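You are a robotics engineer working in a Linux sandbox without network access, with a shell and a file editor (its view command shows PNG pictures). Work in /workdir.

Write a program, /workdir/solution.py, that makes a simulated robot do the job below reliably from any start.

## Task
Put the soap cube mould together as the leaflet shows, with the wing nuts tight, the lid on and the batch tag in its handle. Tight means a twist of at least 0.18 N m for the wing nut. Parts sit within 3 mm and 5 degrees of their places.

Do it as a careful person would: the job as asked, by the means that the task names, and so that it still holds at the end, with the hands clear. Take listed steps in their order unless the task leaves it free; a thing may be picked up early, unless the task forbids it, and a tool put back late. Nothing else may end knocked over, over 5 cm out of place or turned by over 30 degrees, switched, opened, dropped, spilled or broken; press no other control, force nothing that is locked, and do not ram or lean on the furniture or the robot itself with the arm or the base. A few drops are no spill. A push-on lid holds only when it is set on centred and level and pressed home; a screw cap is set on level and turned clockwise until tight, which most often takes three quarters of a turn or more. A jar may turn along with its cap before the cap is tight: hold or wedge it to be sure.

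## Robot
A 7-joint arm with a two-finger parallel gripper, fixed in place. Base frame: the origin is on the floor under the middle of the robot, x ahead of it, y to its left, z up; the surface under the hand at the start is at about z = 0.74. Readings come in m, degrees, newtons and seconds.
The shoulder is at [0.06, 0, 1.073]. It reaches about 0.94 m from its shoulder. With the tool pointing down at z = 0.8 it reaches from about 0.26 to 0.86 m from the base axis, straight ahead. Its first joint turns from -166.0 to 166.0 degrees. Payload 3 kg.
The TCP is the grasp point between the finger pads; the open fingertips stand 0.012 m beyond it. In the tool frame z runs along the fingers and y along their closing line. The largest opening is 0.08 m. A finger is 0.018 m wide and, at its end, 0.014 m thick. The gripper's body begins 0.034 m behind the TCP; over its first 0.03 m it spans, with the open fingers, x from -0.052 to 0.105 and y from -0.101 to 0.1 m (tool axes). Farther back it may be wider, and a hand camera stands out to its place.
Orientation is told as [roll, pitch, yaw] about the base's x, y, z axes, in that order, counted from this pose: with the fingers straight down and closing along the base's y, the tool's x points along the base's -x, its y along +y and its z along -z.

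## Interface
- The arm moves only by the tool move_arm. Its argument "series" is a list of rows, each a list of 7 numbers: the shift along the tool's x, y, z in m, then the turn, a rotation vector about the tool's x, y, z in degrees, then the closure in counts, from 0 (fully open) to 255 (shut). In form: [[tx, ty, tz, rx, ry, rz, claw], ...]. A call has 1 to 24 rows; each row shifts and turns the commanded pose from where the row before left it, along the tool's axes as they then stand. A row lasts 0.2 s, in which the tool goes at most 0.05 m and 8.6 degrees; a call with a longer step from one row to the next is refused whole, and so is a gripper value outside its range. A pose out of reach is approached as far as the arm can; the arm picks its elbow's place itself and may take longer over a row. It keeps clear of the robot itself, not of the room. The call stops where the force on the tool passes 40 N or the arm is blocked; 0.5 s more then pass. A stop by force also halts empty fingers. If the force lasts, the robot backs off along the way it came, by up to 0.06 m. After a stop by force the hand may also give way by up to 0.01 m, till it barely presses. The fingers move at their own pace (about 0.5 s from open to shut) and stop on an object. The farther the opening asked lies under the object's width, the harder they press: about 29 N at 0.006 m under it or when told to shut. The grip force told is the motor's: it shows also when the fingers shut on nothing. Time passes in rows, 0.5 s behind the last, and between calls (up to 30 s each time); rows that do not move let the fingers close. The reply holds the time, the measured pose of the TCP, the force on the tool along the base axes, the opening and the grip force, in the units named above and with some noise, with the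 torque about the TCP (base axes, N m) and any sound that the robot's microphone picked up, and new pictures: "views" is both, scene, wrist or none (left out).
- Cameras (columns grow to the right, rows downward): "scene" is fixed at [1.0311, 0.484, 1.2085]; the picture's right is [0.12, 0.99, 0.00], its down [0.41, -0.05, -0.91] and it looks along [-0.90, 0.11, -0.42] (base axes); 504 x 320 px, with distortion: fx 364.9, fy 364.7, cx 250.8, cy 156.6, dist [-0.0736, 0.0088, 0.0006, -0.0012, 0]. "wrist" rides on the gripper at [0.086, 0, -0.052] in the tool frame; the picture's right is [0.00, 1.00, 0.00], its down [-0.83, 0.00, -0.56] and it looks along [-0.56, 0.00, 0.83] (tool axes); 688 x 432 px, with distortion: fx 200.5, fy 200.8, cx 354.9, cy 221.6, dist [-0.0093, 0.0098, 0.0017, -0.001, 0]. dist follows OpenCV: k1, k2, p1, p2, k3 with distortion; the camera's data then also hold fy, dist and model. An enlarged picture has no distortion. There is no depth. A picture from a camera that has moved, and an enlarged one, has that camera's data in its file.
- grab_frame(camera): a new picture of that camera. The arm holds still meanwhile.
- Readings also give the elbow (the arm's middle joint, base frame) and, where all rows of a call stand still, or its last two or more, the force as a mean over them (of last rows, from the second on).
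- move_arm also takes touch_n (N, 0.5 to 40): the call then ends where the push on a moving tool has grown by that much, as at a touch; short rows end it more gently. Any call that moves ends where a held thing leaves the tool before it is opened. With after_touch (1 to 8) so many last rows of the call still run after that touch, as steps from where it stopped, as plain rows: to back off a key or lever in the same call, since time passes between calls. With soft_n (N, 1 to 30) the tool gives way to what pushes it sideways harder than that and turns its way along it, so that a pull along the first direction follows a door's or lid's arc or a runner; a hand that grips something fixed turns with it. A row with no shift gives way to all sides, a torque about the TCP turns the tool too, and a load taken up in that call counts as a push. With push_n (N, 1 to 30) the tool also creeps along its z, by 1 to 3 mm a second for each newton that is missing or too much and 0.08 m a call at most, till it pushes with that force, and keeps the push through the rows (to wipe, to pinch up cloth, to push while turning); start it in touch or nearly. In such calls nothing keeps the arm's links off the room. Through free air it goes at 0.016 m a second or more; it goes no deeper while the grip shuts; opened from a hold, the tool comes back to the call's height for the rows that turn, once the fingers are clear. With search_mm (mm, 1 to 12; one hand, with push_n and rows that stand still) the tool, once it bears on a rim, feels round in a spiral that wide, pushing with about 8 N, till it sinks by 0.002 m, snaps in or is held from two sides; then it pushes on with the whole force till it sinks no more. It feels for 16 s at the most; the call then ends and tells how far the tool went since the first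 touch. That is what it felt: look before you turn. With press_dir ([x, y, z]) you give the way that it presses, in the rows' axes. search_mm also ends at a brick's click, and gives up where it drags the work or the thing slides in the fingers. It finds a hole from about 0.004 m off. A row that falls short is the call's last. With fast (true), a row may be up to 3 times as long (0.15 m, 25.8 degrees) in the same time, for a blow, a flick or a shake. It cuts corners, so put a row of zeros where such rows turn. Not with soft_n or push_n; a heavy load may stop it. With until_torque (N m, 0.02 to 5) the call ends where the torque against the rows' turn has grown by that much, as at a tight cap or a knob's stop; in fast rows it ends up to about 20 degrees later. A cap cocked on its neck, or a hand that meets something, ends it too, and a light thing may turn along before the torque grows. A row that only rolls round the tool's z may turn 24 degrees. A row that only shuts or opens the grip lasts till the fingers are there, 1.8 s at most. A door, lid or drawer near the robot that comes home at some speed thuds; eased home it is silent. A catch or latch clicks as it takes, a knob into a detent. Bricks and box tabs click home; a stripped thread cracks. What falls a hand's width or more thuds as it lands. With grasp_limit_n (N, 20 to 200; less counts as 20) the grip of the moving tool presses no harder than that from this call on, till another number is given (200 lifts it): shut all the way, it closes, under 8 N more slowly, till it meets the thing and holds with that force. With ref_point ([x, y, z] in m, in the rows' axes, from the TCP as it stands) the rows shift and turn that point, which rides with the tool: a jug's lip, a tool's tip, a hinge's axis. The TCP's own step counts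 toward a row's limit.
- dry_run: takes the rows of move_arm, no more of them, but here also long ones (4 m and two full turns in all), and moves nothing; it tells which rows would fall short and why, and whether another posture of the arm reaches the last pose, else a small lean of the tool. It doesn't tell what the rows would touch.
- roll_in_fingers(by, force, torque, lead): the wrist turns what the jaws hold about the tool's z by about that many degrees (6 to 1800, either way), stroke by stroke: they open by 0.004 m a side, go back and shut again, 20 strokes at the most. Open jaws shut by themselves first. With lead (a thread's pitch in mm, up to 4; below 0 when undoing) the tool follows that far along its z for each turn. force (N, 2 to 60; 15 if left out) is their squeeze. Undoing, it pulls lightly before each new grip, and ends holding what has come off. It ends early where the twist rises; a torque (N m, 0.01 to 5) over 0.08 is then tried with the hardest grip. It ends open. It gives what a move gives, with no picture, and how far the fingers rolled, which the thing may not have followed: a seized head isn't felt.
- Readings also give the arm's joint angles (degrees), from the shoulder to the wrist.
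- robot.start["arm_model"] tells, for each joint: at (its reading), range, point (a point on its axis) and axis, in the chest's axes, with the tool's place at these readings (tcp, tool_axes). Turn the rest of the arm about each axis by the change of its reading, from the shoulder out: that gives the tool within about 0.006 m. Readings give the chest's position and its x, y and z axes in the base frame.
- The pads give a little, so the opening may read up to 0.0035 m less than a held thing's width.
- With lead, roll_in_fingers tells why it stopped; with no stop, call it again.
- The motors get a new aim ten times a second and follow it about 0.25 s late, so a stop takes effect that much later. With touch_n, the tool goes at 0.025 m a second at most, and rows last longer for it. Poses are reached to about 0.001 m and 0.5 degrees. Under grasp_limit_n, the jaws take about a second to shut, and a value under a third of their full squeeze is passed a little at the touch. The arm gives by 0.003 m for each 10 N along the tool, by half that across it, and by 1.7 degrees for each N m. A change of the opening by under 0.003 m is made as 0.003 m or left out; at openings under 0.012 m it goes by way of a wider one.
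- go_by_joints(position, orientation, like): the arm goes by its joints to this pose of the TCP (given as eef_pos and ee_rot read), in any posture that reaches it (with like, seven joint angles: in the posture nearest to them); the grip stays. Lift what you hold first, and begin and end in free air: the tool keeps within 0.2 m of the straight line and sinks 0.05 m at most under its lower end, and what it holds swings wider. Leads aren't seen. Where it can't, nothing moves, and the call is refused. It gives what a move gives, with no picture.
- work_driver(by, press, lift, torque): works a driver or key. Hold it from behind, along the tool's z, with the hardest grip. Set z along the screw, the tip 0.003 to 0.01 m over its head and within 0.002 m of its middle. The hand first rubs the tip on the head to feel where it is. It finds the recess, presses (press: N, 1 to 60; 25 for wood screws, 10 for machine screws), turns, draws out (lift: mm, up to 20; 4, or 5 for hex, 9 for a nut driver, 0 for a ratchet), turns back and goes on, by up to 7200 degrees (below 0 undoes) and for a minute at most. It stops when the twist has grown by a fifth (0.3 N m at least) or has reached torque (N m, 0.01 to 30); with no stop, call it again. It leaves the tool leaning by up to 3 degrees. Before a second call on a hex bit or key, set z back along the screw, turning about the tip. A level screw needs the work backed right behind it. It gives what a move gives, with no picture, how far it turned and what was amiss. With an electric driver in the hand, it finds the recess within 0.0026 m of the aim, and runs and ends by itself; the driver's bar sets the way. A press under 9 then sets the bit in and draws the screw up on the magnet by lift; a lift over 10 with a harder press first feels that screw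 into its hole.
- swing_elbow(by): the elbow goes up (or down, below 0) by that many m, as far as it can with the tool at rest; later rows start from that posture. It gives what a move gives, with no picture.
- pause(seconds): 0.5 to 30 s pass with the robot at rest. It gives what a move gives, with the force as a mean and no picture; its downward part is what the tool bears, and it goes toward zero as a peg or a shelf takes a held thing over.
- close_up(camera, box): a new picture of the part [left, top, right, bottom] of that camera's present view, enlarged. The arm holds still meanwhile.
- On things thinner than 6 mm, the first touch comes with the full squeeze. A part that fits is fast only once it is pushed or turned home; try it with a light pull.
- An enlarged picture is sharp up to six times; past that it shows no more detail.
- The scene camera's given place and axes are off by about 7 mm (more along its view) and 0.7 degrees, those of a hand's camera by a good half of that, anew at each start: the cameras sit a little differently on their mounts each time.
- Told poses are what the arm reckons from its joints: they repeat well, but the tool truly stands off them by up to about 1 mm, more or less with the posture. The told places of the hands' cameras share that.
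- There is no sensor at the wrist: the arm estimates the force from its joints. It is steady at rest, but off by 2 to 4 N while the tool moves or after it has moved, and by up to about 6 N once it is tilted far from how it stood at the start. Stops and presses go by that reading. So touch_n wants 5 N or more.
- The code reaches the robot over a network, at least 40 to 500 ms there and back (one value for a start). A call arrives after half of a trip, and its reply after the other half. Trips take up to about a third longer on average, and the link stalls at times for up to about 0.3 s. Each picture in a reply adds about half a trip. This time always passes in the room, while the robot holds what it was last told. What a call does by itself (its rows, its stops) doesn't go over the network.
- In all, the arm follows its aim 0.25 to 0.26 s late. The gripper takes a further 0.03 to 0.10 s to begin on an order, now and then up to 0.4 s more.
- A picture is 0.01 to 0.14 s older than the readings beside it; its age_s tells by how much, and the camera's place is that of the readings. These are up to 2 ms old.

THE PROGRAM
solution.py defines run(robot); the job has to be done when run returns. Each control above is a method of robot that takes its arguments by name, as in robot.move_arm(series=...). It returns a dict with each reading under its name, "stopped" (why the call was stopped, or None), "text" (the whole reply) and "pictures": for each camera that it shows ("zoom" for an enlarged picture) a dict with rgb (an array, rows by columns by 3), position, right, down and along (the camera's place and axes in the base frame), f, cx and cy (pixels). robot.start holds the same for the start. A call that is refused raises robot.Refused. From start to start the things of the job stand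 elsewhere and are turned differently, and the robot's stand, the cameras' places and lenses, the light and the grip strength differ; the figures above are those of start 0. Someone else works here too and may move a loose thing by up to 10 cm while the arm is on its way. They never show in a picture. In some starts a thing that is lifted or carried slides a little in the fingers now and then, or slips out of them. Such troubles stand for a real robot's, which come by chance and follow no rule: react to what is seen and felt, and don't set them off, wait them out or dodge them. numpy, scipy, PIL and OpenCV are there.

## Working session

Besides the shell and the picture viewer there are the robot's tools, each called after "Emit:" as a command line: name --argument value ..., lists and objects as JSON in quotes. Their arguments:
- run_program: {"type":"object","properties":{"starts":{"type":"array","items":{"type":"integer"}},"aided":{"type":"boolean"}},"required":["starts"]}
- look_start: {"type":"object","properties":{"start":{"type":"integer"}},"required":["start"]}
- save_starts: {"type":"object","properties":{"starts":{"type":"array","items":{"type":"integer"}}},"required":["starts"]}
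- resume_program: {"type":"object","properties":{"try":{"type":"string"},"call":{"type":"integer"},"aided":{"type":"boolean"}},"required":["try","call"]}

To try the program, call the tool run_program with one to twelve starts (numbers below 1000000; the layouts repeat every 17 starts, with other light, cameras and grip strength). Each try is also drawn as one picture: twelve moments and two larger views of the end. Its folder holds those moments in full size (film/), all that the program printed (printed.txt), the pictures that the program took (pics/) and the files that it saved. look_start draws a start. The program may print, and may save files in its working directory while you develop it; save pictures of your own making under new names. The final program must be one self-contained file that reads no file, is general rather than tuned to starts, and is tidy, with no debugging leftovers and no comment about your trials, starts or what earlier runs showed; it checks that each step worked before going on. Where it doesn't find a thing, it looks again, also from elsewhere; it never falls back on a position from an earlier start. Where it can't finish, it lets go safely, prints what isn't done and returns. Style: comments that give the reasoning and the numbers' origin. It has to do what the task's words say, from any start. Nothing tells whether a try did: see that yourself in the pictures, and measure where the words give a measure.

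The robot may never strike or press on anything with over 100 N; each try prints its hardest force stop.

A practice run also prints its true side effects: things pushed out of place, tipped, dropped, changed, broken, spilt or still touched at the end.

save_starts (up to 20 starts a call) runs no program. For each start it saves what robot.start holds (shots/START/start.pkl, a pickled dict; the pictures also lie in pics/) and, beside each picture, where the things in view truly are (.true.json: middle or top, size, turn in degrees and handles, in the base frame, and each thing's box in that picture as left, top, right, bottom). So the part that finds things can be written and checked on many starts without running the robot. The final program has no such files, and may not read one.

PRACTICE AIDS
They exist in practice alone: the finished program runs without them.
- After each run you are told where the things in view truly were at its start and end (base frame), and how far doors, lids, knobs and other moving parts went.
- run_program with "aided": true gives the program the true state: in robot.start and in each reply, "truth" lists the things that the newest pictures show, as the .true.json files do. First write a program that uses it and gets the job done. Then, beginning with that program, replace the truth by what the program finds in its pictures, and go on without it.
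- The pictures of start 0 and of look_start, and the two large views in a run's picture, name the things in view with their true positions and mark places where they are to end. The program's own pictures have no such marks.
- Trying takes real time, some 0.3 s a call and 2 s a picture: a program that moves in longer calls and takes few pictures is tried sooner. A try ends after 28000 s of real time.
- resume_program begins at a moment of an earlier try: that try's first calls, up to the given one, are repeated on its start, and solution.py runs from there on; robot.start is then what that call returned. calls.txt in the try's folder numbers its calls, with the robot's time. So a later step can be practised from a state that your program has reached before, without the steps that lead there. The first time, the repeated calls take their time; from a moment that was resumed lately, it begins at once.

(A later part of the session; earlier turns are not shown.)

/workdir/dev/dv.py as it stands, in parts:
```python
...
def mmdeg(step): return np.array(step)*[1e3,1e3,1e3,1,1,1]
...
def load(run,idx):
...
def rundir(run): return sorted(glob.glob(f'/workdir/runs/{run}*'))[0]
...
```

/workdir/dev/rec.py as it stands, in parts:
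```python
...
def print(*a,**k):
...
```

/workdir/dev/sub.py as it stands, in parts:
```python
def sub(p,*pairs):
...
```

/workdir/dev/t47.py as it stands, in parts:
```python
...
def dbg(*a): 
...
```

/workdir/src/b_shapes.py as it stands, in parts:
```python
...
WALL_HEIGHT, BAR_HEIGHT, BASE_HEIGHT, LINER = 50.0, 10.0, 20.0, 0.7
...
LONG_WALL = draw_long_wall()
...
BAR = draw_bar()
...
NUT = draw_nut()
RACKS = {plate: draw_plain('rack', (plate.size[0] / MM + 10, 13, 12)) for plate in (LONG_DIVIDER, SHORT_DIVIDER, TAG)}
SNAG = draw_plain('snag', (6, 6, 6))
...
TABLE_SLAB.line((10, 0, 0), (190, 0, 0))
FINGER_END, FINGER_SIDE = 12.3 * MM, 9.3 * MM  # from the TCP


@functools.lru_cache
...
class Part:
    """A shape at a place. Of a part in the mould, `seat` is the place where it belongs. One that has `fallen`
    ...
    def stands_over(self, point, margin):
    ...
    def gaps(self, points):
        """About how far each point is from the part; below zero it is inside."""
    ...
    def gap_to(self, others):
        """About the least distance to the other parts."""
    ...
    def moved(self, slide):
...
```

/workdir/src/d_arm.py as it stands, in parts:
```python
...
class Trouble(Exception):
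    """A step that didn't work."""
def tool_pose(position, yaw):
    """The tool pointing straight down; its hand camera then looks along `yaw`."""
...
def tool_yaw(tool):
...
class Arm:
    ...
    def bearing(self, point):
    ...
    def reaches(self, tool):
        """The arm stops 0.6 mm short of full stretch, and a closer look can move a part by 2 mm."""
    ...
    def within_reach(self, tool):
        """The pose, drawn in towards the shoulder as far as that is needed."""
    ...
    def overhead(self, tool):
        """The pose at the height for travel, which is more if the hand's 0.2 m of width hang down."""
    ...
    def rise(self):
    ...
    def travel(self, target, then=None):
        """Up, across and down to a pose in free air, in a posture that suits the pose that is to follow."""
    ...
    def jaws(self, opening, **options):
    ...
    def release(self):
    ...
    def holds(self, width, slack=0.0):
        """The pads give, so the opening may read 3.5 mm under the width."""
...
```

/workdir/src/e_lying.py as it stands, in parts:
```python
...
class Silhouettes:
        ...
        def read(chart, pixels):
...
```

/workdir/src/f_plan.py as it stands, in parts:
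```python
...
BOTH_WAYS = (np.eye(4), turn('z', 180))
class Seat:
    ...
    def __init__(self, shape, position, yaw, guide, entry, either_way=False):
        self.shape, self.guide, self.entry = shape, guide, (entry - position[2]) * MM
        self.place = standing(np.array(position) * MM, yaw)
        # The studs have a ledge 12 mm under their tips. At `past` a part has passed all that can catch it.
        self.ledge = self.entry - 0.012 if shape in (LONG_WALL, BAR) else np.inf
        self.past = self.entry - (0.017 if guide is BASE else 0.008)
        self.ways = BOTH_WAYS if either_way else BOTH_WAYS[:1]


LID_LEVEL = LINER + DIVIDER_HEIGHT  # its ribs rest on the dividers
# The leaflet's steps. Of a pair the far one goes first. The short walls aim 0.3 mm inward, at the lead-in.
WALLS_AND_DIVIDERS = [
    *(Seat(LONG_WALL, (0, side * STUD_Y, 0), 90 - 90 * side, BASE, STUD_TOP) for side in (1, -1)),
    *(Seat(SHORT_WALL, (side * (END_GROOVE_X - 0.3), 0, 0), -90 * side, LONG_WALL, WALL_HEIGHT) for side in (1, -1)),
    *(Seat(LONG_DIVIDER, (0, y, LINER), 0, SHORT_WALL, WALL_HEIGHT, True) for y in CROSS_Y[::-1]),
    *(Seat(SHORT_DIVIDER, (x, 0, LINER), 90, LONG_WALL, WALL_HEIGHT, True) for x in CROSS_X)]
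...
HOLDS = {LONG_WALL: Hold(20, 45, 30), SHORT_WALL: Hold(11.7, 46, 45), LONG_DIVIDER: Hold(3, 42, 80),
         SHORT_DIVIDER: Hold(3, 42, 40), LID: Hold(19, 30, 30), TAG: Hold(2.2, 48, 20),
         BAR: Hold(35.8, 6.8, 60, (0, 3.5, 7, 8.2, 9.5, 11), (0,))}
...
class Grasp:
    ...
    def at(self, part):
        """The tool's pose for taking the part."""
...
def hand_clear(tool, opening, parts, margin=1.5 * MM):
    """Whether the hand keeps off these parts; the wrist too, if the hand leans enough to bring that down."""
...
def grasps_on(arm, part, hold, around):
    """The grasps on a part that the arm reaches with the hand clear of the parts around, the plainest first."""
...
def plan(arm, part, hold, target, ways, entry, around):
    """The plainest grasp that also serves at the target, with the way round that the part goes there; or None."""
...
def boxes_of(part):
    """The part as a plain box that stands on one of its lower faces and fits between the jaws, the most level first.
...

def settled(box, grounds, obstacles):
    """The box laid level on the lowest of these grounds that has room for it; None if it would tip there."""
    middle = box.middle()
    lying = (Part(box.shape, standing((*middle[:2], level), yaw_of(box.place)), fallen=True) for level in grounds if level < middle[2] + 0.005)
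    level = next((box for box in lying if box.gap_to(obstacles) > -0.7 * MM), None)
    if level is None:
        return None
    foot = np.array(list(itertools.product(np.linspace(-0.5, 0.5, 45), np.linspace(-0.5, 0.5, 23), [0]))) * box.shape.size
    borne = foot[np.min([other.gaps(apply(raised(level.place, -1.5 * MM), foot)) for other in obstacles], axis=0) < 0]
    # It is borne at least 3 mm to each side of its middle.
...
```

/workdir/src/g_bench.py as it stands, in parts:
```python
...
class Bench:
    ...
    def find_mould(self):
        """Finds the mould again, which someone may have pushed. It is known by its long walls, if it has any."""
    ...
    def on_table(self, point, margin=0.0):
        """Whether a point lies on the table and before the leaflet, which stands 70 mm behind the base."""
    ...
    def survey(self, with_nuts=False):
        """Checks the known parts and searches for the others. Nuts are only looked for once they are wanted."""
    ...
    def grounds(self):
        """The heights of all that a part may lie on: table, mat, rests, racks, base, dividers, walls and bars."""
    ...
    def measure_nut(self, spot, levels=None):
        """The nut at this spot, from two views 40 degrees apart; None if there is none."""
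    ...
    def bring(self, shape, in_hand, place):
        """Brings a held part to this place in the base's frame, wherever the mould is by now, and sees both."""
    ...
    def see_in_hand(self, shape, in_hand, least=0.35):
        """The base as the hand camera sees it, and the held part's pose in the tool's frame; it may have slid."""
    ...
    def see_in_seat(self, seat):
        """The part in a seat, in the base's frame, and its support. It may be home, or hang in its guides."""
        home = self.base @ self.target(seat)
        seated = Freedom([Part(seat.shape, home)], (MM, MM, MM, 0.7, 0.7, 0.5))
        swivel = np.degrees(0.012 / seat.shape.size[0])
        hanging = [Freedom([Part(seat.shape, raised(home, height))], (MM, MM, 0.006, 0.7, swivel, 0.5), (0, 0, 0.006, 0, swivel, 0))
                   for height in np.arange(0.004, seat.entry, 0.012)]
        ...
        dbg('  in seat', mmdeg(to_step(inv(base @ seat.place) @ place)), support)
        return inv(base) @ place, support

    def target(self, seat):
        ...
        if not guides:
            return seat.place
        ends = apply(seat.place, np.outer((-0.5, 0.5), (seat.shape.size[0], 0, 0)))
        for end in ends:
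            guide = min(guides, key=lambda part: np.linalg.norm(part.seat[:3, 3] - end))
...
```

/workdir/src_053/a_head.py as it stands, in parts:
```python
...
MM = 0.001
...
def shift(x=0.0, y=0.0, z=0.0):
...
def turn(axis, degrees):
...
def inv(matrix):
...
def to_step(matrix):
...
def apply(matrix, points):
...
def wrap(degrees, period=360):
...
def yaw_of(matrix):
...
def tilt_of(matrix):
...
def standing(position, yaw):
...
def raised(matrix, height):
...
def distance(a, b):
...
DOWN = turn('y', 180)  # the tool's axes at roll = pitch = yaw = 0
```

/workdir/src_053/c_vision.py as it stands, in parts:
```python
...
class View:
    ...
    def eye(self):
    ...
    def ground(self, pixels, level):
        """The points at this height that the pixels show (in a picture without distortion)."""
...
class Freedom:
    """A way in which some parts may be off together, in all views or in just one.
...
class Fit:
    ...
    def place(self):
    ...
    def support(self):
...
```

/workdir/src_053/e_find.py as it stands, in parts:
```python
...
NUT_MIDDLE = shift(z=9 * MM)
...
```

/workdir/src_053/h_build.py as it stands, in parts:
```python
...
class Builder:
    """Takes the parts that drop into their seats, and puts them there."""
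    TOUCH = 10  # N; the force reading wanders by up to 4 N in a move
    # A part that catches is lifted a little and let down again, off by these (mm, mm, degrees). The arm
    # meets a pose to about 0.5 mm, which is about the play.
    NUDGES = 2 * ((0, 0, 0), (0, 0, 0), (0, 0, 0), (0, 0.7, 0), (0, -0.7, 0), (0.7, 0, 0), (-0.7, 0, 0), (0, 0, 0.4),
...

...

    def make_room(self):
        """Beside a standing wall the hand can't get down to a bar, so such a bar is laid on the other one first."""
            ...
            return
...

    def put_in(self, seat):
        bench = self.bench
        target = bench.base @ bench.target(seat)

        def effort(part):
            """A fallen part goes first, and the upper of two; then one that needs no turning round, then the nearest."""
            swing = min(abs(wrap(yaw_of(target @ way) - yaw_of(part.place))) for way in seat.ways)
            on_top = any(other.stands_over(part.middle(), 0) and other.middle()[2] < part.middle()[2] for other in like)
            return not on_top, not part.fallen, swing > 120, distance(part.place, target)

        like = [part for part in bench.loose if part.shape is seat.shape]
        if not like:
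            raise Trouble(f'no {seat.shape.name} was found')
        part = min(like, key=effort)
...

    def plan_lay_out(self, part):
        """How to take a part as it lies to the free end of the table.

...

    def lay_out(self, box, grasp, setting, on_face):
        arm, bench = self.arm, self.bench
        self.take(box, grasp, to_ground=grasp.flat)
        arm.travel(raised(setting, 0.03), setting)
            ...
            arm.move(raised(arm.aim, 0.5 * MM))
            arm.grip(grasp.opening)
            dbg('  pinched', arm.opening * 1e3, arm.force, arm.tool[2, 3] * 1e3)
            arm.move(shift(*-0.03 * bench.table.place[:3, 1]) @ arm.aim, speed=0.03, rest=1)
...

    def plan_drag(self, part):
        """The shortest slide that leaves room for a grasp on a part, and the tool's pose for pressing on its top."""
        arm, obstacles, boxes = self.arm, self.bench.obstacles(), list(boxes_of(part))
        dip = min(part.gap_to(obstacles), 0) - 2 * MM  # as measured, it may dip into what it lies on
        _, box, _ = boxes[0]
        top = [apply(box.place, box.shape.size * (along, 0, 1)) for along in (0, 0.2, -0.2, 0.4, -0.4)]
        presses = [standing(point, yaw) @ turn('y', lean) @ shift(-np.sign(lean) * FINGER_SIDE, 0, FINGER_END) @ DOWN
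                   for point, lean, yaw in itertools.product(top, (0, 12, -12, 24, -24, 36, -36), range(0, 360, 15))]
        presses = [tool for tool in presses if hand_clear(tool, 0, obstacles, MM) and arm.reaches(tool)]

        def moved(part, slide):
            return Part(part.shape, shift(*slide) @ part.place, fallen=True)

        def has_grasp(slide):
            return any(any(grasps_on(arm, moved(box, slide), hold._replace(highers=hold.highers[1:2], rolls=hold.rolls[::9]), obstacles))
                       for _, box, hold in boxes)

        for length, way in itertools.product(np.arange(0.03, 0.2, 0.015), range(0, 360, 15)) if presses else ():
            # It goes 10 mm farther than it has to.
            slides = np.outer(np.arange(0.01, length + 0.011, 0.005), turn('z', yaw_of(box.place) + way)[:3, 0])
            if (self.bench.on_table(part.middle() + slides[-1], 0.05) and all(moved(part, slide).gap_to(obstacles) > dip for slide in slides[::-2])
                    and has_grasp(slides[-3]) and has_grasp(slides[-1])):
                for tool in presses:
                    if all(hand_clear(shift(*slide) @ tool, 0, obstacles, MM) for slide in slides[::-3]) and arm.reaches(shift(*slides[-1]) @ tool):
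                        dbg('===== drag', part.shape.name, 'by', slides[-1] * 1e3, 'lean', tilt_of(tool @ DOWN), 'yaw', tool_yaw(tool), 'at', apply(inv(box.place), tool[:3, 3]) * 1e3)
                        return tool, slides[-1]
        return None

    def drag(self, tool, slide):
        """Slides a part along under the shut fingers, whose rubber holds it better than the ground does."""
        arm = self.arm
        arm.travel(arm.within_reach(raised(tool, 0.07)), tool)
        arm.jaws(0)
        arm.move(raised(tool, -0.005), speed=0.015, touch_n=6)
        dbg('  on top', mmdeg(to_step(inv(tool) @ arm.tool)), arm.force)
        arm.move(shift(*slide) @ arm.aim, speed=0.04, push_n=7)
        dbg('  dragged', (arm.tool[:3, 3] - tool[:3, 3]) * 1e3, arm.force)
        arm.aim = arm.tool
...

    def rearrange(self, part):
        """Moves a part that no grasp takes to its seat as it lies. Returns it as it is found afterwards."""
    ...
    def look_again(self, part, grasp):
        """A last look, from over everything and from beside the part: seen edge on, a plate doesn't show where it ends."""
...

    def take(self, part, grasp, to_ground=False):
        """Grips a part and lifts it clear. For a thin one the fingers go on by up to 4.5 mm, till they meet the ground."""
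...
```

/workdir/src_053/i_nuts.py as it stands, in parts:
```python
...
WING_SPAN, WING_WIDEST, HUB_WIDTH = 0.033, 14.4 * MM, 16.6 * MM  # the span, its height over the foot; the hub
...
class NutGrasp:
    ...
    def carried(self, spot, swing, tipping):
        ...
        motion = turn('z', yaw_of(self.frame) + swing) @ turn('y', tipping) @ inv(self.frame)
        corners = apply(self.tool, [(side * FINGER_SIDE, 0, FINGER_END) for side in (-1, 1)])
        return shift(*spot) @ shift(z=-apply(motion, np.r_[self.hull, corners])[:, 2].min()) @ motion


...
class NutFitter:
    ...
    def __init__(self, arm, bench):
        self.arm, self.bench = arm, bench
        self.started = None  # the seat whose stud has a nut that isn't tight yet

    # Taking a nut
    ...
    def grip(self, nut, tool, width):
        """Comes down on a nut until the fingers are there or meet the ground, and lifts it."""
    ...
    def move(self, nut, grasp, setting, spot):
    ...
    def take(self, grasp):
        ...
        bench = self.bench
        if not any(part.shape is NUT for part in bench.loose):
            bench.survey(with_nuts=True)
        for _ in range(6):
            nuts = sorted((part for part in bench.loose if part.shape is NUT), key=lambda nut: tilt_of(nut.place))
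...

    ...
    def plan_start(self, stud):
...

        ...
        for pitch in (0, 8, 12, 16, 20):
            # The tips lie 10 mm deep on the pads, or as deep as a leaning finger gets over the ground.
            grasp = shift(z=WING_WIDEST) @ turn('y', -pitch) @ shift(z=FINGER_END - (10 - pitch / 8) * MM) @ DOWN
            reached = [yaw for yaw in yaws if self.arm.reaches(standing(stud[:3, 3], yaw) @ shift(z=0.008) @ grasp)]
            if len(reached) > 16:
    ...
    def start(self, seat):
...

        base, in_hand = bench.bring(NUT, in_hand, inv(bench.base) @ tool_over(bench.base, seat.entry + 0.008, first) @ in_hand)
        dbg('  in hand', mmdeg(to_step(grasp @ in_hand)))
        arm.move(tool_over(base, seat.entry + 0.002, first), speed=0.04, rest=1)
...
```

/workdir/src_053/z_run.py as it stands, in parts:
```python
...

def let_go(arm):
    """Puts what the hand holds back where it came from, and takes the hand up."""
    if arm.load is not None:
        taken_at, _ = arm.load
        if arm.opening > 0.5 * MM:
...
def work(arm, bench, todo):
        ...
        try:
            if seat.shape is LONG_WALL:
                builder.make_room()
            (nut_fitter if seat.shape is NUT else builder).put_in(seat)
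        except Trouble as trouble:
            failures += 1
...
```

View /workdir/m1.png

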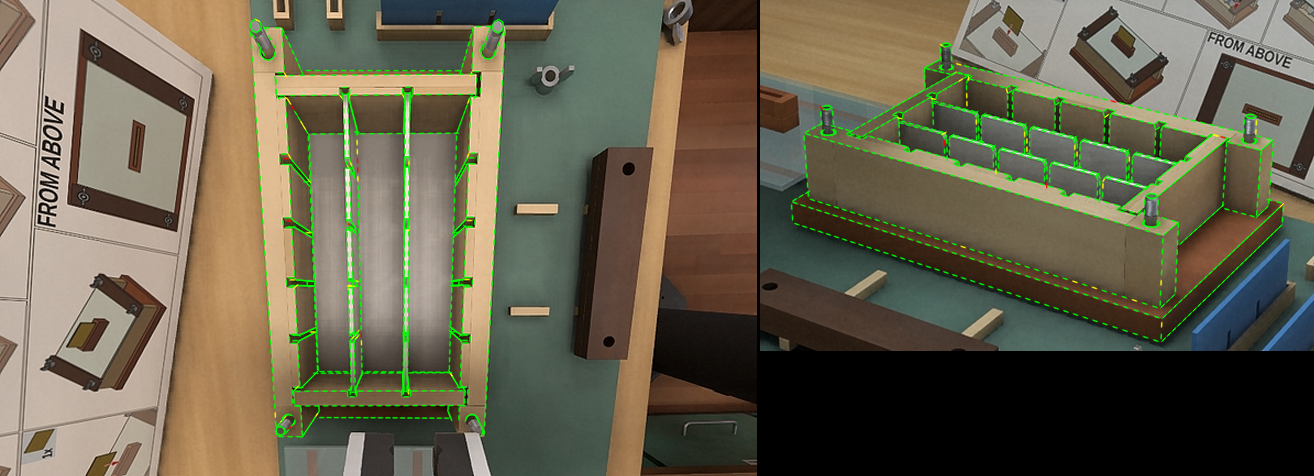

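```bash
cd /workdir && cat > /tmp/e2.py <<'EOF'
exec(open('/workdir/dev/sub.py').read())
s=open('src/h_build.py').read()
a=s.index('    def make_room(self):'); b=s.index('    def plan_lay_out(self, part):')
s=s[:a]+'''    def put_in(self, seat, again):
        """On a second try the seat is looked at first: the part may have slipped out of the fingers over it."""
        arm, bench = self.arm, self.bench
        part = None
        if again:
            arm.travel(arm.overhead(max((bench.base @ seat.place @ way @ DOWN for way in BOTH_WAYS), key=arm.wrist_room)))
            part = bench.see_in_seat(seat)
        if part is None:
            if again:
                bench.survey()
            part = self.fetch(seat)
        for _ in range(3):
            if part is None:
                raise Trouble(f'the {seat.shape.name} has not stayed in its seat')
            if seat.height_of(part.place) < self.HOME:
                foot = standing((*part.place[:2, 3], seat.place[2, 3]), yaw_of(part.place))
                bench.built.append(Part(seat.shape, foot, seat.place))
                return
            part = self.take_again(seat, Part(seat.shape, bench.base @ part.place, fallen=True))
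        raise Trouble(f'the {seat.shape.name} hangs in its guides')

    def fetch(self, seat):
        """Takes a part from the table to its seat. Returns what is seen in the seat afterwards."""
        bench = self.bench
        if seat.shape is LONG_WALL:
            self.make_room()
        # The fingers that reach past a bar's foot come to stand on the short wall, so it may be let go 7 mm early.
        target = raised(bench.base @ bench.target(seat), 0.007 if seat.shape is BAR else 0)

        def effort(part):
            """The upper of two goes first, then a fallen one, then one that needs no turning round, then the nearest."""
            swing = min(abs(wrap(yaw_of(target @ way) - yaw_of(part.place))) for way in seat.ways)
            on_top = any(other.stands_over(part.middle(), 0) and other.middle()[2] < part.middle()[2] for other in like)
            return not on_top, not part.fallen, swing > 120, distance(part.place, target)

        like = [part for part in bench.loose if part.shape is seat.shape]
        if not like:
            raise Trouble(f'no {seat.shape.name} was found')
        part = min(like, key=effort)
        bench.loose.remove(part)
        moves = 0
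        while not (planned := plan(self.arm, part, HOLDS[seat.shape], target, seat.ways, seat.entry, bench.obstacles())):
            moves += 1
            if moves > 4:
                raise Trouble(f'no grasp on the {seat.shape.name} serves at its seat')
            part = self.rearrange(part)
        grasp, way = planned
        dbg('=====', seat.shape.name, 'grasp', round(grasp.along * 1e3), grasp.pitch, grasp.roll, grasp.height * 1e3, 'yaw', round(tool_yaw(grasp.at(part))), 'way', yaw_of(way), 'fallen' * part.fallen, 't', self.arm.reply['t'])
        self.take(part, grasp)
        return self.insert(seat, way, *bench.bring(seat.shape, inv(grasp.tool), raised(bench.target(seat), seat.entry + 0.02) @ way))

    def take_again(self, seat, part):
        """Grips a part that hangs in its guides, and takes it the rest of the way."""
        arm, bench = self.arm, self.bench
        planned = plan(arm, part, HOLDS[seat.shape], bench.base @ bench.target(seat), BOTH_WAYS[:1], 0, bench.obstacles())
        if not planned:
            raise Trouble(f'the hand finds no room at the {seat.shape.name}')
        grasp, way = planned
        dbg('===== again', seat.shape.name, 'grasp', round(grasp.along * 1e3), grasp.pitch, grasp.roll, grasp.height * 1e3)
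        self.close_on(part, grasp)
        return self.insert(seat, way, *bench.see_in_hand(seat.shape, inv(grasp.tool)))

    def make_room(self):
        """Beside a standing wall the hand can't get down to a bar, so such a bar is first laid across the other one."""
        arm, bench = self.arm, self.bench
        walls = [Part(seat.shape, bench.base @ seat.place) for seat in WALLS_AND_DIVIDERS if seat.shape is LONG_WALL]
        bars = [part for part in bench.loose if part.shape is BAR]
        shut_in = [bar for bar in bars if not any(grasps_on(arm, bar, HOLDS[BAR], walls))]
        if len(shut_in) != 1 or len(bars) != 2:
            return
        bar, lower = shut_in[0], next(part for part in bars if part not in shut_in)
        # 7 mm off the middle, it is still well balanced, and the fingers pass the lower bar nearer to its own middle.
        target = lower.place @ shift(z=BAR_HEIGHT * MM) @ turn('z', 90) @ shift(0.007)
        bench.loose.remove(bar)
        planned = not lower.fallen and plan(arm, bar, HOLDS[BAR], target, BOTH_WAYS, 0, bench.obstacles())
        if not planned:
            bench.loose.append(self.rearrange(bar))
            return
        grasp, way = planned
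        dbg('===== make room', round(grasp.along * 1e3), grasp.pitch, grasp.roll, grasp.height * 1e3)
        self.take(bar, grasp)
        tool = target @ way @ grasp.tool
        arm.travel(raised(tool, 0.015))
        if not arm.holds(grasp.width):
            raise Trouble('a clamp bar has slipped out of the fingers')
        arm.move(raised(tool, -2 * MM), speed=0.025, touch_n=6)
        arm.release()
        bench.loose.append(Part(BAR, target @ way))

'''+s[b:]
a=s.index('    def plan_drag(self, part):'); b=s.index('    def drag(self, tool, slide):')
s=s[:a]+'''    def plan_drag(self, part):
        """The shortest slide that leaves a part level with room for a grasp, and the tool's pose for pressing on its top."""
        arm, bench, obstacles = self.arm, self.bench, self.bench.obstacles()
        _, box, hold = next(boxes_of(part))
        dip = min(part.gap_to(obstacles), 0) - 2 * MM  # as measured, it may dip into what it lies on
        top = [apply(box.place, box.shape.size * (along, 0, 1)) for along in (0, 0.2, -0.2, 0.4, -0.4)]
        presses = [standing(point, yaw) @ turn('y', lean) @ shift(-np.sign(lean) * FINGER_SIDE, 0, FINGER_END) @ DOWN
                   for point, lean, yaw in itertools.product(top, (0, 12, -12, 24, -24, 36, -36), range(0, 360, 15))]
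        presses = [tool for tool in presses if hand_clear(tool, 0, obstacles, MM) and arm.reaches(tool)]
        ways = [turn('z', yaw_of(box.place) + way)[:3, 0] for way in range(0, 360, 15)]

        @functools.lru_cache(None)
        def lying(way, steps):
            return levelled(box.moved(0.004 * steps * ways[way]), bench.grounds(), obstacles)

        @functools.lru_cache(None)
        def passes(way, steps):
            slide = 0.004 * steps * ways[way]
            return not steps or (passes(way, steps - 1) and bench.on_table(part.middle() + slide, 0.05)
                                 and (part.moved(slide).gap_to(obstacles) > dip or lying(way, steps) is not None))

        def serves(way, steps):
            return (passes(way, steps) and lying(way, steps) is not None and is_borne(lying(way, steps), obstacles)
                    and any(grasps_on(arm, lying(way, steps), hold._replace(highers=hold.highers[-1:], rolls=(0,)), obstacles)))

        for least, way in itertools.product(range(3, 48, 2), range(len(ways))) if presses else ():
            if serves(way, least):
                # It goes up to 12 mm farther than it has to.
                steps = next(steps for steps in range(least + 3, 0, -1) if serves(way, steps))
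                slides = np.outer(np.linspace(0.004, 0.004 * steps, 5), ways[way])
                for tool in presses:
                    if all(hand_clear(shift(*slide) @ tool, 0, obstacles, MM) for slide in slides) and arm.reaches(shift(*slides[-1]) @ tool):
                        dbg('===== drag', part.shape.name, 'by', slides[-1] * 1e3, 'lean', tilt_of(tool @ DOWN), 'yaw', tool_yaw(tool), 'at', apply(inv(box.place), tool[:3, 3]) * 1e3)
                        return tool, slides[-1]
        return None

'''+s[b:]
a=s.index('    def take(self, part, grasp, to_ground=False):')
s=s[:a]+'''    def close_on(self, part, grasp, by_edges=False):
        """Grips a part. For a pinch by its edges the fingers go on by up to 4.5 mm, till they meet the ground."""
        arm, tool = self.arm, grasp.at(part)
        before = arm.within_reach(tool @ shift(z=-0.025))
        if part.fallen:
            arm.travel(arm.overhead(before), tool)
        arm.jaws(grasp.opening + (0 if grasp.flat else 0.08 * np.sin(np.radians(abs(grasp.roll)))))
        above = arm.within_reach(raised(before, 0.045))
        # The room round a fallen part is less well known, so there the whole way down ends at a touch.
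        stopped = arm.move(above, before, **({'touch_n': 1.5 * self.TOUCH} if part.fallen else {}))
        if stopped or arm.move(tool, speed=0.025, touch_n=self.TOUCH, rest=1) and distance(arm.tool, tool) > 2 * MM:
            self.bench.snags.append(Part(SNAG, tool @ shift(y=grasp.opening / 2 + 0.007)))
            raise Trouble(f'the fingers met something beside the {part.shape.name}')
        if by_edges:
            arm.move(arm.within_reach(tool @ shift(z=4.5 * MM)), speed=0.006, touch_n=5)
            dbg('  at ground', mmdeg(to_step(inv(tool) @ arm.tool)), arm.force)
        arm.grip(grasp.opening, gently=by_edges)

    def take(self, part, grasp, by_edges=False):
        """Grips a part and lifts it clear."""
        arm = self.arm
        if not part.fallen:
            self.look_again(part, grasp)
        self.close_on(part, grasp, by_edges)
        # A plate comes out of its rack the way that it leans.
        tool = grasp.at(part)
        held = tool @ inv(grasp.tool)
        up = (held if part.shape in RACKS and tilt_of(held) < 20 else np.eye(4))[:3, 2]
        arm.move(arm.within_reach(shift(*0.025 * up) @ arm.aim), speed=0.04)
        dbg('  lifted', arm.opening * 1e3, arm.force, arm.torque)
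        if not arm.holds(grasp.width, 3 * MM if by_edges else 0):
            raise Trouble(f'the fingers missed the {part.shape.name}')
        if abs(tool[2, 1]) > 0.5:
            # The hand is turned upright before it goes over anything.
            arm.rise()
            arm.travel(arm.within_reach(tool_pose(arm.aim[:3, 3], tool_yaw(tool))))

    def insert(self, seat, way, base, in_hand):
        """Lowers the held part into its seat and lets go. Returns what is seen in the seat then.

        A part that catches at one end swivels between the pads under less force than the arm can feel.
        So it first goes slowly a little way into its guides, and goes on once both ends are seen to be in.
        """
        arm, bench = self.arm, self.bench

        def lowest():
            """How low the part can go before the fingers, if they reach past its foot, meet what it is to stand on."""
            return 0.5 * MM - apply(inv(in_hand), FINGER_CORNERS)[:, 2].min()

        def tool_over(height, nudge):
            off = standing((nudge[0] * MM, nudge[1] * MM, max(height, lowest())), nudge[2])
            return base @ bench.target(seat) @ off @ way @ inv(in_hand)

        def higher_end():
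            return seat.height_of(inv(base) @ arm.tool @ in_hand)

        for nudge in self.NUDGES:
            height = min(higher_end(), seat.entry)
            inside = height < seat.past + 0.003
            start = min(height + 0.003, seat.past) if inside else height + 0.003
            arm.move(arm.within_reach(tool_over(start, nudge)), speed=0.06, rest=1)
            if inside:
                # A stop takes effect 0.25 s late, so the last of the way is slow.
                if not arm.move(tool_over(0.004, nudge), speed=0.025, touch_n=self.TOUCH):
                    arm.move(tool_over(-0.003, nudge), speed=0.01, touch_n=self.TOUCH)
            elif abs(height - seat.ledge) < 0.003:
                arm.move(*(tool_over(seat.ledge + z * MM, np.add(nudge, (x, y, 0))) for x, y, z in self.ZIGZAG), speed=0.007, rest=1)
            else:
                arm.move(tool_over(seat.past, nudge), speed=0.012, touch_n=self.TOUCH)
            base, in_hand = bench.see_in_hand(seat.shape, in_hand)
            dbg('  down ', nudge, mmdeg(to_step(inv(base @ bench.target(seat) @ way) @ arm.tool @ in_hand)), arm.force, 'lowest', lowest() * 1e3)
            if higher_end() < max(lowest(), 0) + self.HOME:
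                arm.release()
                arm.move(arm.within_reach(raised(arm.aim, 0.03)), arm.overhead(arm.aim), rest=1)
                return bench.see_in_seat(seat)
        arm.move(arm.within_reach(raised(arm.aim, seat.entry + 0.01 - higher_end())), speed=0.05)
        raise Trouble(f'the {seat.shape.name} would not go in')
'''
open('src/h_build.py','w').write(s)
sub('src/h_build.py',
('''    TOUCH = 10  # N; the force reading wanders by up to 4 N in a move
''','''    TOUCH = 10       # N; the force reading wanders by up to 4 N in a move
    HOME = 2.2 * MM  # the task allows 3 mm, and the height of a part's end is measured to about 0.8 mm
'''),
('self.take(box, grasp, to_ground=grasp.flat)','self.take(box, grasp, by_edges=grasp.flat)'),
('''            arm.grip(grasp.opening)
            dbg('  pinched\'''','''            arm.grip(grasp.opening, gently=True)
            dbg('  pinched\''''))
sub('src/g_bench.py',
('''        """The part in a seat, in the base's frame, and its support. It may be home, or hang in its guides."""''',
 '''        """The part in a seat, in the base's frame; None if the seat is empty. It may be home, or hang in its guides."""'''),
('''        return inv(base) @ place, support
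''','''        # The edges of other parts give an empty seat a support of up to 0.45, and of up to 0.6 over it.
        home = seat.height_of(inv(base) @ place) < 0.003
        return Part(seat.shape, inv(base) @ place) if support > (0.55 if home else 0.66) else None
'''),
('''        ends = apply(seat.place, np.outer((-0.5, 0.5), (seat.shape.size[0], 0, 0)))
''','''        ends = apply(seat.place, seat.ends)
'''),
('''        home = self.base @ self.target(seat)
        seated = Freedom([Part(seat.shape, home)]''','''        target = self.base @ self.target(seat)
        seated = Freedom([Part(seat.shape, target)]'''),
('raised(home, height)','raised(target, height)'))
sub('src/f_plan.py',
('''        self.ways = BOTH_WAYS if either_way else BOTH_WAYS[:1]
''','''        self.ways = BOTH_WAYS if either_way else BOTH_WAYS[:1]
        self.ends = np.outer((-0.5, 0.5), (shape.size[0], 0, 0))

    def height_of(self, place):
        """How far the higher end of a part at this place in the base's frame is over the seat."""
        return apply(inv(self.place) @ place, self.ends)[:, 2].max()
'''))
s=open('src/f_plan.py').read(); a=s.index('def settled(')
s=s[:a]+'''def levelled(box, grounds, obstacles):
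    """The box laid level on the lowest of these grounds that has room for it; None if it would have to climb."""
    middle = box.middle()
    lying = (Part(box.shape, standing((*middle[:2], level), yaw_of(box.place)), fallen=True)
             for level in grounds if level < middle[2] + 0.005)
    return next((box for box in lying if box.gap_to(obstacles) > -0.7 * MM), None)


def is_borne(box, obstacles):
    """Whether a level box has something under it at least 3 mm to each side of its middle."""
    foot = np.array(list(itertools.product(np.linspace(-0.5, 0.5, 45), np.linspace(-0.5, 0.5, 23), [0]))) * box.shape.size
    borne = foot[np.min([other.gaps(apply(raised(box.place, -1.5 * MM), foot)) for other in obstacles], axis=0) < 0]
    return all(np.any(borne @ turn('z', way)[:3, 0] > 3 * MM) for way in range(0, 360, 15))
'''
open('src/f_plan.py','w').write(s)
sub('src/b_shapes.py',('''FINGER_END, FINGER_SIDE = 12.3 * MM, 9.3 * MM  # from the TCP
''','''FINGER_END, FINGER_SIDE = 12.3 * MM, 9.3 * MM  # from the TCP
FINGER_CORNERS = ((-FINGER_SIDE, 0, FINGER_END), (FINGER_SIDE, 0, FINGER_END))
'''))
sub('src/i_nuts.py',
('''        corners = apply(self.tool, [(side * FINGER_SIDE, 0, FINGER_END) for side in (-1, 1)])
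''','''        corners = apply(self.tool, FINGER_CORNERS)
'''),
('''            # The tips lie 10 mm deep on the pads, or as deep as a leaning finger gets over the ground.
            grasp = shift(z=WING_WIDEST) @ turn('y', -pitch) @ shift(z=FINGER_END - (10 - pitch / 8) * MM) @ DOWN
''','''            # The tips lie as deep on the pads as leaves 2 mm between the fingers and the ground.
            grasp = shift(z=WING_WIDEST) @ turn('y', -pitch) @ shift(z=pitch / 8 * MM) @ DOWN
'''),
('''        base, in_hand = bench.bring(NUT, in_hand, inv(bench.base) @ tool_over(bench.base, seat.entry + 0.008, first) @ in_hand)
''','''        # It is carried round the mould, out of whose cells the fingers couldn't get it.
        over = tool_over(bench.base, seat.entry + 0.008, first)
        corner = apply(bench.base, (np.copysign(0.2, seat.place[0, 3]), -0.14, 0.1))
        with contextlib.suppress(Trouble):
            arm.travel(arm.overhead(tool_pose(corner, first - 90 + arm.bearing(corner) - arm.bearing(over[:3, 3]))))
        base, in_hand = bench.bring(NUT, in_hand, inv(bench.base) @ over @ in_hand)
'''),
('''        self.started = None  # the seat whose stud has a nut that isn't tight yet
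''',''),
('''    def put_in(self, seat):
        bench = self.bench
        if self.started is not seat:
            self.start(seat)
            self.started = seat
        tight = False
        for _ in range(5):
            stud = (bench.base @ seat.place)[:3, 3]
            nut = bench.measure_nut(stud + NUT_MIDDLE[:3, 3], stud[2] + np.array([0, 0.004, 0.008]))
            if nut is None or np.linalg.norm(nut.place[:2, 3] - stud[:2]) > 0.008:
                self.started = None
                raise Trouble('a wing nut has come off its stud')
''','''    def see_on_stud(self, seat):
        stud = (self.bench.base @ seat.place)[:3, 3]
        nut = self.bench.measure_nut(stud + NUT_MIDDLE[:3, 3], stud[2] + np.array([0, 0.004, 0.008]))
        return nut if nut is not None and np.linalg.norm(nut.place[:2, 3] - stud[:2]) < 0.008 else None

    def put_in(self, seat, again):
        """On a second try the stud is looked at first: it may have its nut already."""
        bench = self.bench
        if not again or self.see_on_stud(seat) is None:
            if again or not any(part.shape is NUT for part in bench.loose):
                bench.survey(with_nuts=True)
            self.start(seat)
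        tight = False
        for _ in range(5):
            nut, stud = self.see_on_stud(seat), (bench.base @ seat.place)[:3, 3]
            if nut is None:
                raise Trouble('a wing nut has come off its stud')
'''),
('''        if not any(part.shape is NUT for part in bench.loose):
            bench.survey(with_nuts=True)
        for _ in range(6):''','''        for _ in range(6):'''))
sub('src/z_run.py',
('''            if seat.shape is LONG_WALL:
                builder.make_room()
            (nut_fitter if seat.shape is NUT else builder).put_in(seat)
''','''            if failures:
                let_go(arm)
                bench.find_mould()
            (nut_fitter if seat.shape is NUT else builder).put_in(seat, again=failures > 0)
'''),
('''            let_go(arm)
            bench.find_mould()
            bench.survey(with_nuts=seat.shape is NUT)
''',''))
EOF
python3 /tmp/e2.py && python3 dev/build.py && cat dev/t47.py | head -40; grep -n "fell short" -B6 -A6 runs/051_start93/dbg.txt | cut -c1-190 | head -50
```

```text
exec(open('/workdir/dev/fl.py').read())
import os
cache=pickle.load(open('/tmp/fallen_cache.pkl','rb')) if os.path.exists('/tmp/fallen_cache.pkl') else {}
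def dbg(*a): 
    if '====' in a[0]: print('  ',a[0][6:],*[round(float(x),1) if isinstance(x,float) else x for x in a[2:]],end=' ')
for run in sorted(glob.glob('/workdir/runs/049*')+glob.glob('/workdir/runs/050*'))[int(sys.argv[1])::2]:
    run=os.path.basename(run); arm,bench,V,C,d=fallen(run); keep=list(bench.loose)
    S=pickle.load(open(rundir(run)+'/states.pkl','rb')); s=pickle.loads(S[min(S)])
    mat,bench.table=find_mat_and_table(V[:5],bench.mat@FIELD_MIDDLE,FIELD,bench.white); bench.fixtures=[mat,bench.table]
    for n,p in s['loose']:
        sh=SHN[n]; foot=raised(p,bench.mat[2,3]-p[2,3])
        if sh in RACKS: bench.fixtures.append(Part(RACKS[sh],foot))
        elif sh is BAR: bench.fixtures+=[Part(BAR_REST,foot@shift(x)) for x in (-.04,.04)]
    B=Builder(arm,bench)
    for i,(t,W) in enumerate(C):
        if not W or t['name'] not in SH: continue
        sh=SH[t['name']]; f=f'/tmp/fc_{run}_{i}.npy'
        if not os.path.exists(f): np.save(f,fit_fallen(sh,W,bench.white,bench.around()).place)
        part=Part(sh,np.load(f),fallen=True)
        seat=next(s for s in [*WALLS_AND_DIVIDERS,*BARS,*LID_AND_TAG][::-1] if s.shape is sh); t0=time.time()
        print(run[9:],sh.name,'tilt %.0f'%tilt_of(part.place),'rel',(apply(inv(bench.base),part.middle())*1e3).round(),'r %.2f'%np.linalg.norm(part.middle()[:2]-(.06,0)),end=' ')
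        pl=plan(arm,part,HOLDS[sh],bench.base@seat.place,seat.ways,seat.entry,bench.obstacles())
        if pl: g=pl[0]; print('DIRECT',round(g.along*1e3),g.pitch,g.roll,round(g.height*1e3),end=' ')
        else:
            if not (B.plan_lay_out(part) or B.plan_drag(part)): print('NONE',end=' ')
        print('%.0fs'%(time.time()-t0),flush=True)
315-[1099|1257]   nut [-22.3  871.04 753.19] tilt 68.91 xtilt -41.32 yaw 166.95 low 745.38 0.29
316-[1105|1281]   nut [271.6  816.07 750.46] tilt 107.22 xtilt -9.57 yaw 3.19 low 740.3 0.47
317-[1111|1305]   nut [224.47 879.78 745.91] tilt 61.15 xtilt 56.23 yaw -129.71 low 737.24 0.4
318-[1111|1305] survey 11 views, missing ['wing nut']
319-[1111|1305] ===== nut [-0.12  0.07] pitch 0.0 yaws 356.21 92.21 t 2097.8
320-[1111|1305]   right nut 31.42 tilt 96.52 leans 25 50 swing 120 [-111.98  527.08  749.03]
321:[1113|1305]    stopped: a row fell short [ 0.1 -1.5 -0.5] [ 0.2  -0.08  0.15] 40.1
322:[1113|1305] PRINT the arm was stopped on its way: a row fell short; looking again
323-[1117|1312]   mould again [ 0.11 -0.36  0.47 -0.1  -0.19  0.01] [np.float64(0.81), np.float64(0.81), np.float64(0.29), np.float64(0.81), np.float64(0.2), np.float64(0.5), np.float64(0.21
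324-[1136|1314] spots [-125. -194.] [-129.  172.] [-149.  172.] [-127. -212.] [137. 189.] [-319.  236.]
325-[1142|1338]   nut [-17.39 511.08 758.13] tilt 96.98 xtilt -20.17 yaw -82.91 low 749.15 0.73
326-[1148|1362]   nut [-20.5  870.89 752.73] tilt 67.28 xtilt -32.21 yaw 172.3 low 745.07 0.31
327-[1154|1386]   nut [-60.21 873.77 746.2 ] tilt 64.26 xtilt 16.98 yaw -159.07 low 738.79 0.34
328-[1160|1410]   nut [226.39 879.46 744.69] tilt 63.38 xtilt 54.85 yaw -132.54 low 735.81 0.42
--
334-[1199|1508]   nut [-23.03 869.16 755.95] tilt 64.19 xtilt -6.66 yaw -172.68 low 748.5 0.29
335-[1205|1532]   nut [273.63 818.03 753.03] tilt 110.48 xtilt 25.94 yaw -16.59 low 738.85 0.41
336-[1211|1556]   nut [225.59 879.86 746.27] tilt 60.14 xtilt 53.87 yaw -126.41 low 738.0 0.4
337-[1211|1556] survey 11 views, missing ['wing nut']
338-[1211|1556] ===== nut [-0.12  0.07] pitch 0.0 yaws 356.2 92.2 t 2338.2
339-[1211|1556]   right nut 31.54 tilt 96.16 leans 25 50 swing 120 [-111.93  511.08  749.03]
340:[1213|1556]    stopped: a row fell short [-1.1 -1.1 -0.5] [ 0.03 -0.11  0.23] 40.1
341:[1213|1556] PRINT the arm was stopped on its way: a row fell short; looking again
342-[1217|1563]   mould again [-0.01  0.51  0.35 -0.   -0.16 -0.  ] [np.float64(0.81), np.float64(0.81), np.float64(0.29), np.float64(0.22), np.float64(0.81), np.float64(0.19), np.float64(0.
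343-[1236|1565] spots [-125. -196.] [-97. 176.] [-117.  176.] [-135.  172.] [137. 188.] [-319.  236.] [-139. -184.]
344-[1242|1589]   nut [-17.57 511.5  757.91] tilt 95.95 xtilt -19.5 yaw -82.19 low 749.38 0.72
345-[1248|1613]   nut [ 15.87 879.64 753.26] tilt 61.91 xtilt -14.44 yaw 172.63 low 745.97 0.53
346-[1254|1637]   nut [ -4.13 874.41 749.23] tilt 60.44 xtilt -41.45 yaw 151.45 low 742.06 0.38
347-[1260|1661]   nut [-21.5  871.29 752.38] tilt 64.63 xtilt -38.22 yaw 169.24 low 744.98 0.3
--
354-[1305|1783]   nut [271.97 815.67 755.36] tilt 111.18 xtilt 20.55 yaw -26.47 low 742.2 0.42
355-[1311|1807]   nut [224.37 880.36 744.86] tilt 59.33 xtilt 54.86 yaw -128.03 low 736.62 0.41
356-[1317|1831]   nut [253.81 950.37 758.99] tilt 79.03 xtilt -70.9 yaw 37.61 low 745.85 0.19
357-[1317|1831] survey 11 views, missing ['wing nut']
358-[1317|1831] ===== nut [-0.12  0.07] pitch 0.0 yaws 356.2 92.2 t 2619.9
359-[1317|1831]   right nut 31.76 tilt 96.29 leans 25 50 swing 120 [-111.93  511.08  749.03]
360:[1319|1831]    stopped: a row fell short [-0.8 -0.1  0.4] [-0.07 -0.24  0.04] 40.1
361:[1319|1831] PRINT the arm was stopped on its way: a row fell short; looking again
362-[1323|1838]   mould again [ 0.11 -0.5   0.31 -0.02 -0.2  -0.02] [np.float64(0.81), np.float64(0.81), np.float64(0.28), np.float64(0.81), np.float64(0.2), np.float64(0.49), np.float64(0.2
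363-[1342|1840] spots [-125. -196.] [-100.  176.] [-118.  176.] [-146.  172.] [136. 185.] [-139. -184.]
364-[1348|1864]   nut [-17.57 511.41 758.08] tilt 96.53 xtilt -16.84 yaw -81.97 low 749.51 0.75
365-[1354|1888]   nut [  3.64 880.5  754.31] tilt 39.44 xtilt -23.73 yaw 16.56 low 749.06 0.39
366-[1360|1912]   nut [ -5.09 874.23 749.4 ] tilt 60.5 xtilt -36.37 yaw 156.2 low 742.27 0.37
367-[1366|1936]   nut [-55.95 867.76 757.74] tilt 65.26 xtilt 37.78 yaw -149.04 low 750.29 0.3
--
374-[1411|2058]   nut [-47.22 872.38 749.39] tilt 65.21 xtilt 62.85 yaw -107.38 low 739.58 0.27
375-[1417|2082]   nut [225.21 880.42 745.61] tilt 57.07 xtilt 51.55 yaw -125.5 low 738.05 0.41
376-[1423|2106]   nut [252.87 944.62 754.95] tilt 79.1 xtilt -47.09 yaw 59.69 low 744.55 0.19
377-[1423|2106] survey 11 views, missing ['wing nut']
378-[1423|2106] ===== nut [-0.12  0.07] pitch 0.0 yaws 356.19 92.19 t 2894.4
```

```bash
cd /workdir && cat > /tmp/t.py <<'EOF'
exec(open('/workdir/dev/dv.py').read())
L=pickle.load(open(rundir('051_start93')+'/rec.pkl','rb'))
for i in (1109,1112,1113,1114,1212,1213):
    n,k,r=L[i]; print(i,n,{a:(np.array(b) if a!='series' else len(b)) for a,b in k.items()},np.array(r.get('eef_pos')),r.get('ee_rot'),r.get('joint angles'),r.get('text','')[:0]); 
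print(L[1113][2]['text'][:700])
EOF
python3 /tmp/t.py; grep -n "PRINT" runs/051_start93/dbg.txt | cut -c1-120; grep -n "barred" -r src_051 | cut -c1-150
```

```text
1109 go_by_joints {'position': array([0.25, 0.78, 0.95]), 'orientation': array([  0.  ,  -0.  , 123.82]), 'like': array([ 76.55,  25.  ,   0.  , 105.  ,   0.  ,  50.  , -47.27])} [0.25 0.78 0.95] [0.1, 0.0, 124.0] [76.2, 63.3, 0.8, 36.4, -0.6, 80.3, -47.3] 
1112 go_by_joints {'position': array([-0.03,  0.51,  0.95]), 'orientation': array([  0.  , -25.  ,   7.26]), 'like': array([100.14,  25.  ,   0.  , 105.  ,   0.  ,  50.  ,  92.88])} [-0.03  0.51  0.95] [-0.1, -25.0, 7.1] [122.9, 7.6, -16.5, 128.8, -29.0, 52.1, 119.1] 
1113 move_arm {'series': 6} [-0.03  0.51  0.85] [-0.2, -25.1, 7.2] [136.4, 22.1, -30.9, 130.3, -22.7, 37.4, 118.7] 
1114 move_arm {'series': 4} [-0.03  0.51  0.95] [-0.1, -25.0, 7.3] [137.4, 8.3, -31.3, 129.3, -26.6, 50.9, 117.2] 
1212 go_by_joints {'position': array([-0.03,  0.51,  0.95]), 'orientation': array([  0. , -25. ,   7.9]), 'like': array([100.13,  25.  ,   0.  , 105.  ,   0.  ,  50.  ,  92.24])} [-0.03  0.51  0.95] [-0.2, -25.0, 7.8] [121.1, 7.5, -14.8, 129.1, -29.5, 51.8, 118.8] 
1213 move_arm {'series': 6} [-0.03  0.51  0.85] [-0.3, -25.1, 7.9] [135.9, 21.9, -30.4, 130.5, -23.3, 37.1, 118.6] 
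t: 2115.9
eef_pos: [-0.031, 0.5104, 0.8501]
ee_rot: [-0.2, -25.1, 7.2]
wrist_force: [0.1, -1.5, -0.5]
wrist_torque: [0.2, -0.08, 0.15]
gripper_width: 0.0401
gripper_force: 0.0
joint angles: [136.4, 22.1, -30.9, 130.3, -22.7, 37.4, 118.7]
elbow: [-0.0441, 0.1581, 1.3389]
out of reach, approached as far as the arm can: row 4 (row 4: the arm would meet the robot's body; short by 0.009 m and 0.0 degrees)
joints allow a turn about the tool's z of: [0.0, -340.0]
chest position: [0.0001, -0.0001, 1.073]
chest axes: [[1.0, 0.0, 0.0], [0.0, 1.0, 0.0], [0.0, 0.0, 1.0]]
44:[126|57] PRINT the arm was stopped on its way: stopped in row 5: the held thing left the tool; the commanded pose is 
153:[369|147] PRINT the clamp bar is not where it was; looking again
168:[414|180] PRINT the clamp bar is not where it was; looking again
203:[529|325] PRINT a wing nut has come off its stud; looking again
250:[763|701] PRINT the fingers missed the wing nut; looking again
305:[1024|1102] PRINT the fingers missed the wing nut; looking again
322:[1113|1305] PRINT the arm was stopped on its way: a row fell short; looking again
341:[1213|1556] PRINT the arm was stopped on its way: a row fell short; looking again
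361:[1319|1831] PRINT the arm was stopped on its way: a row fell short; looking again
382:[1425|2106] PRINT Stopped: the arm was stopped on its way: a row fell short. Not done: wing nut, wing nut, lid, batc
383:[1426|2106] PRINT real s 4130 cpu 1056
src_051/z_run.py:37:            arm.barred.clear()
src_051/d_arm.py:34:        self.barred = []  # poses to which the arm found no way
src_051/d_arm.py:114:        barred = any(np.linalg.norm((tool - other)[:2, 3]) < 0.06 and abs(wrap(tool_yaw(tool) - tool_yaw(other))) < 60
src_051/d_arm.py:115:                     for other in self.barred)
src_051/d_arm.py:116:        return not barred and self.spare_reach(tool) > 2.5 * MM and self.posture(tool) is not None
src_051/d_arm.py:150:        self.barred.append(target)
```

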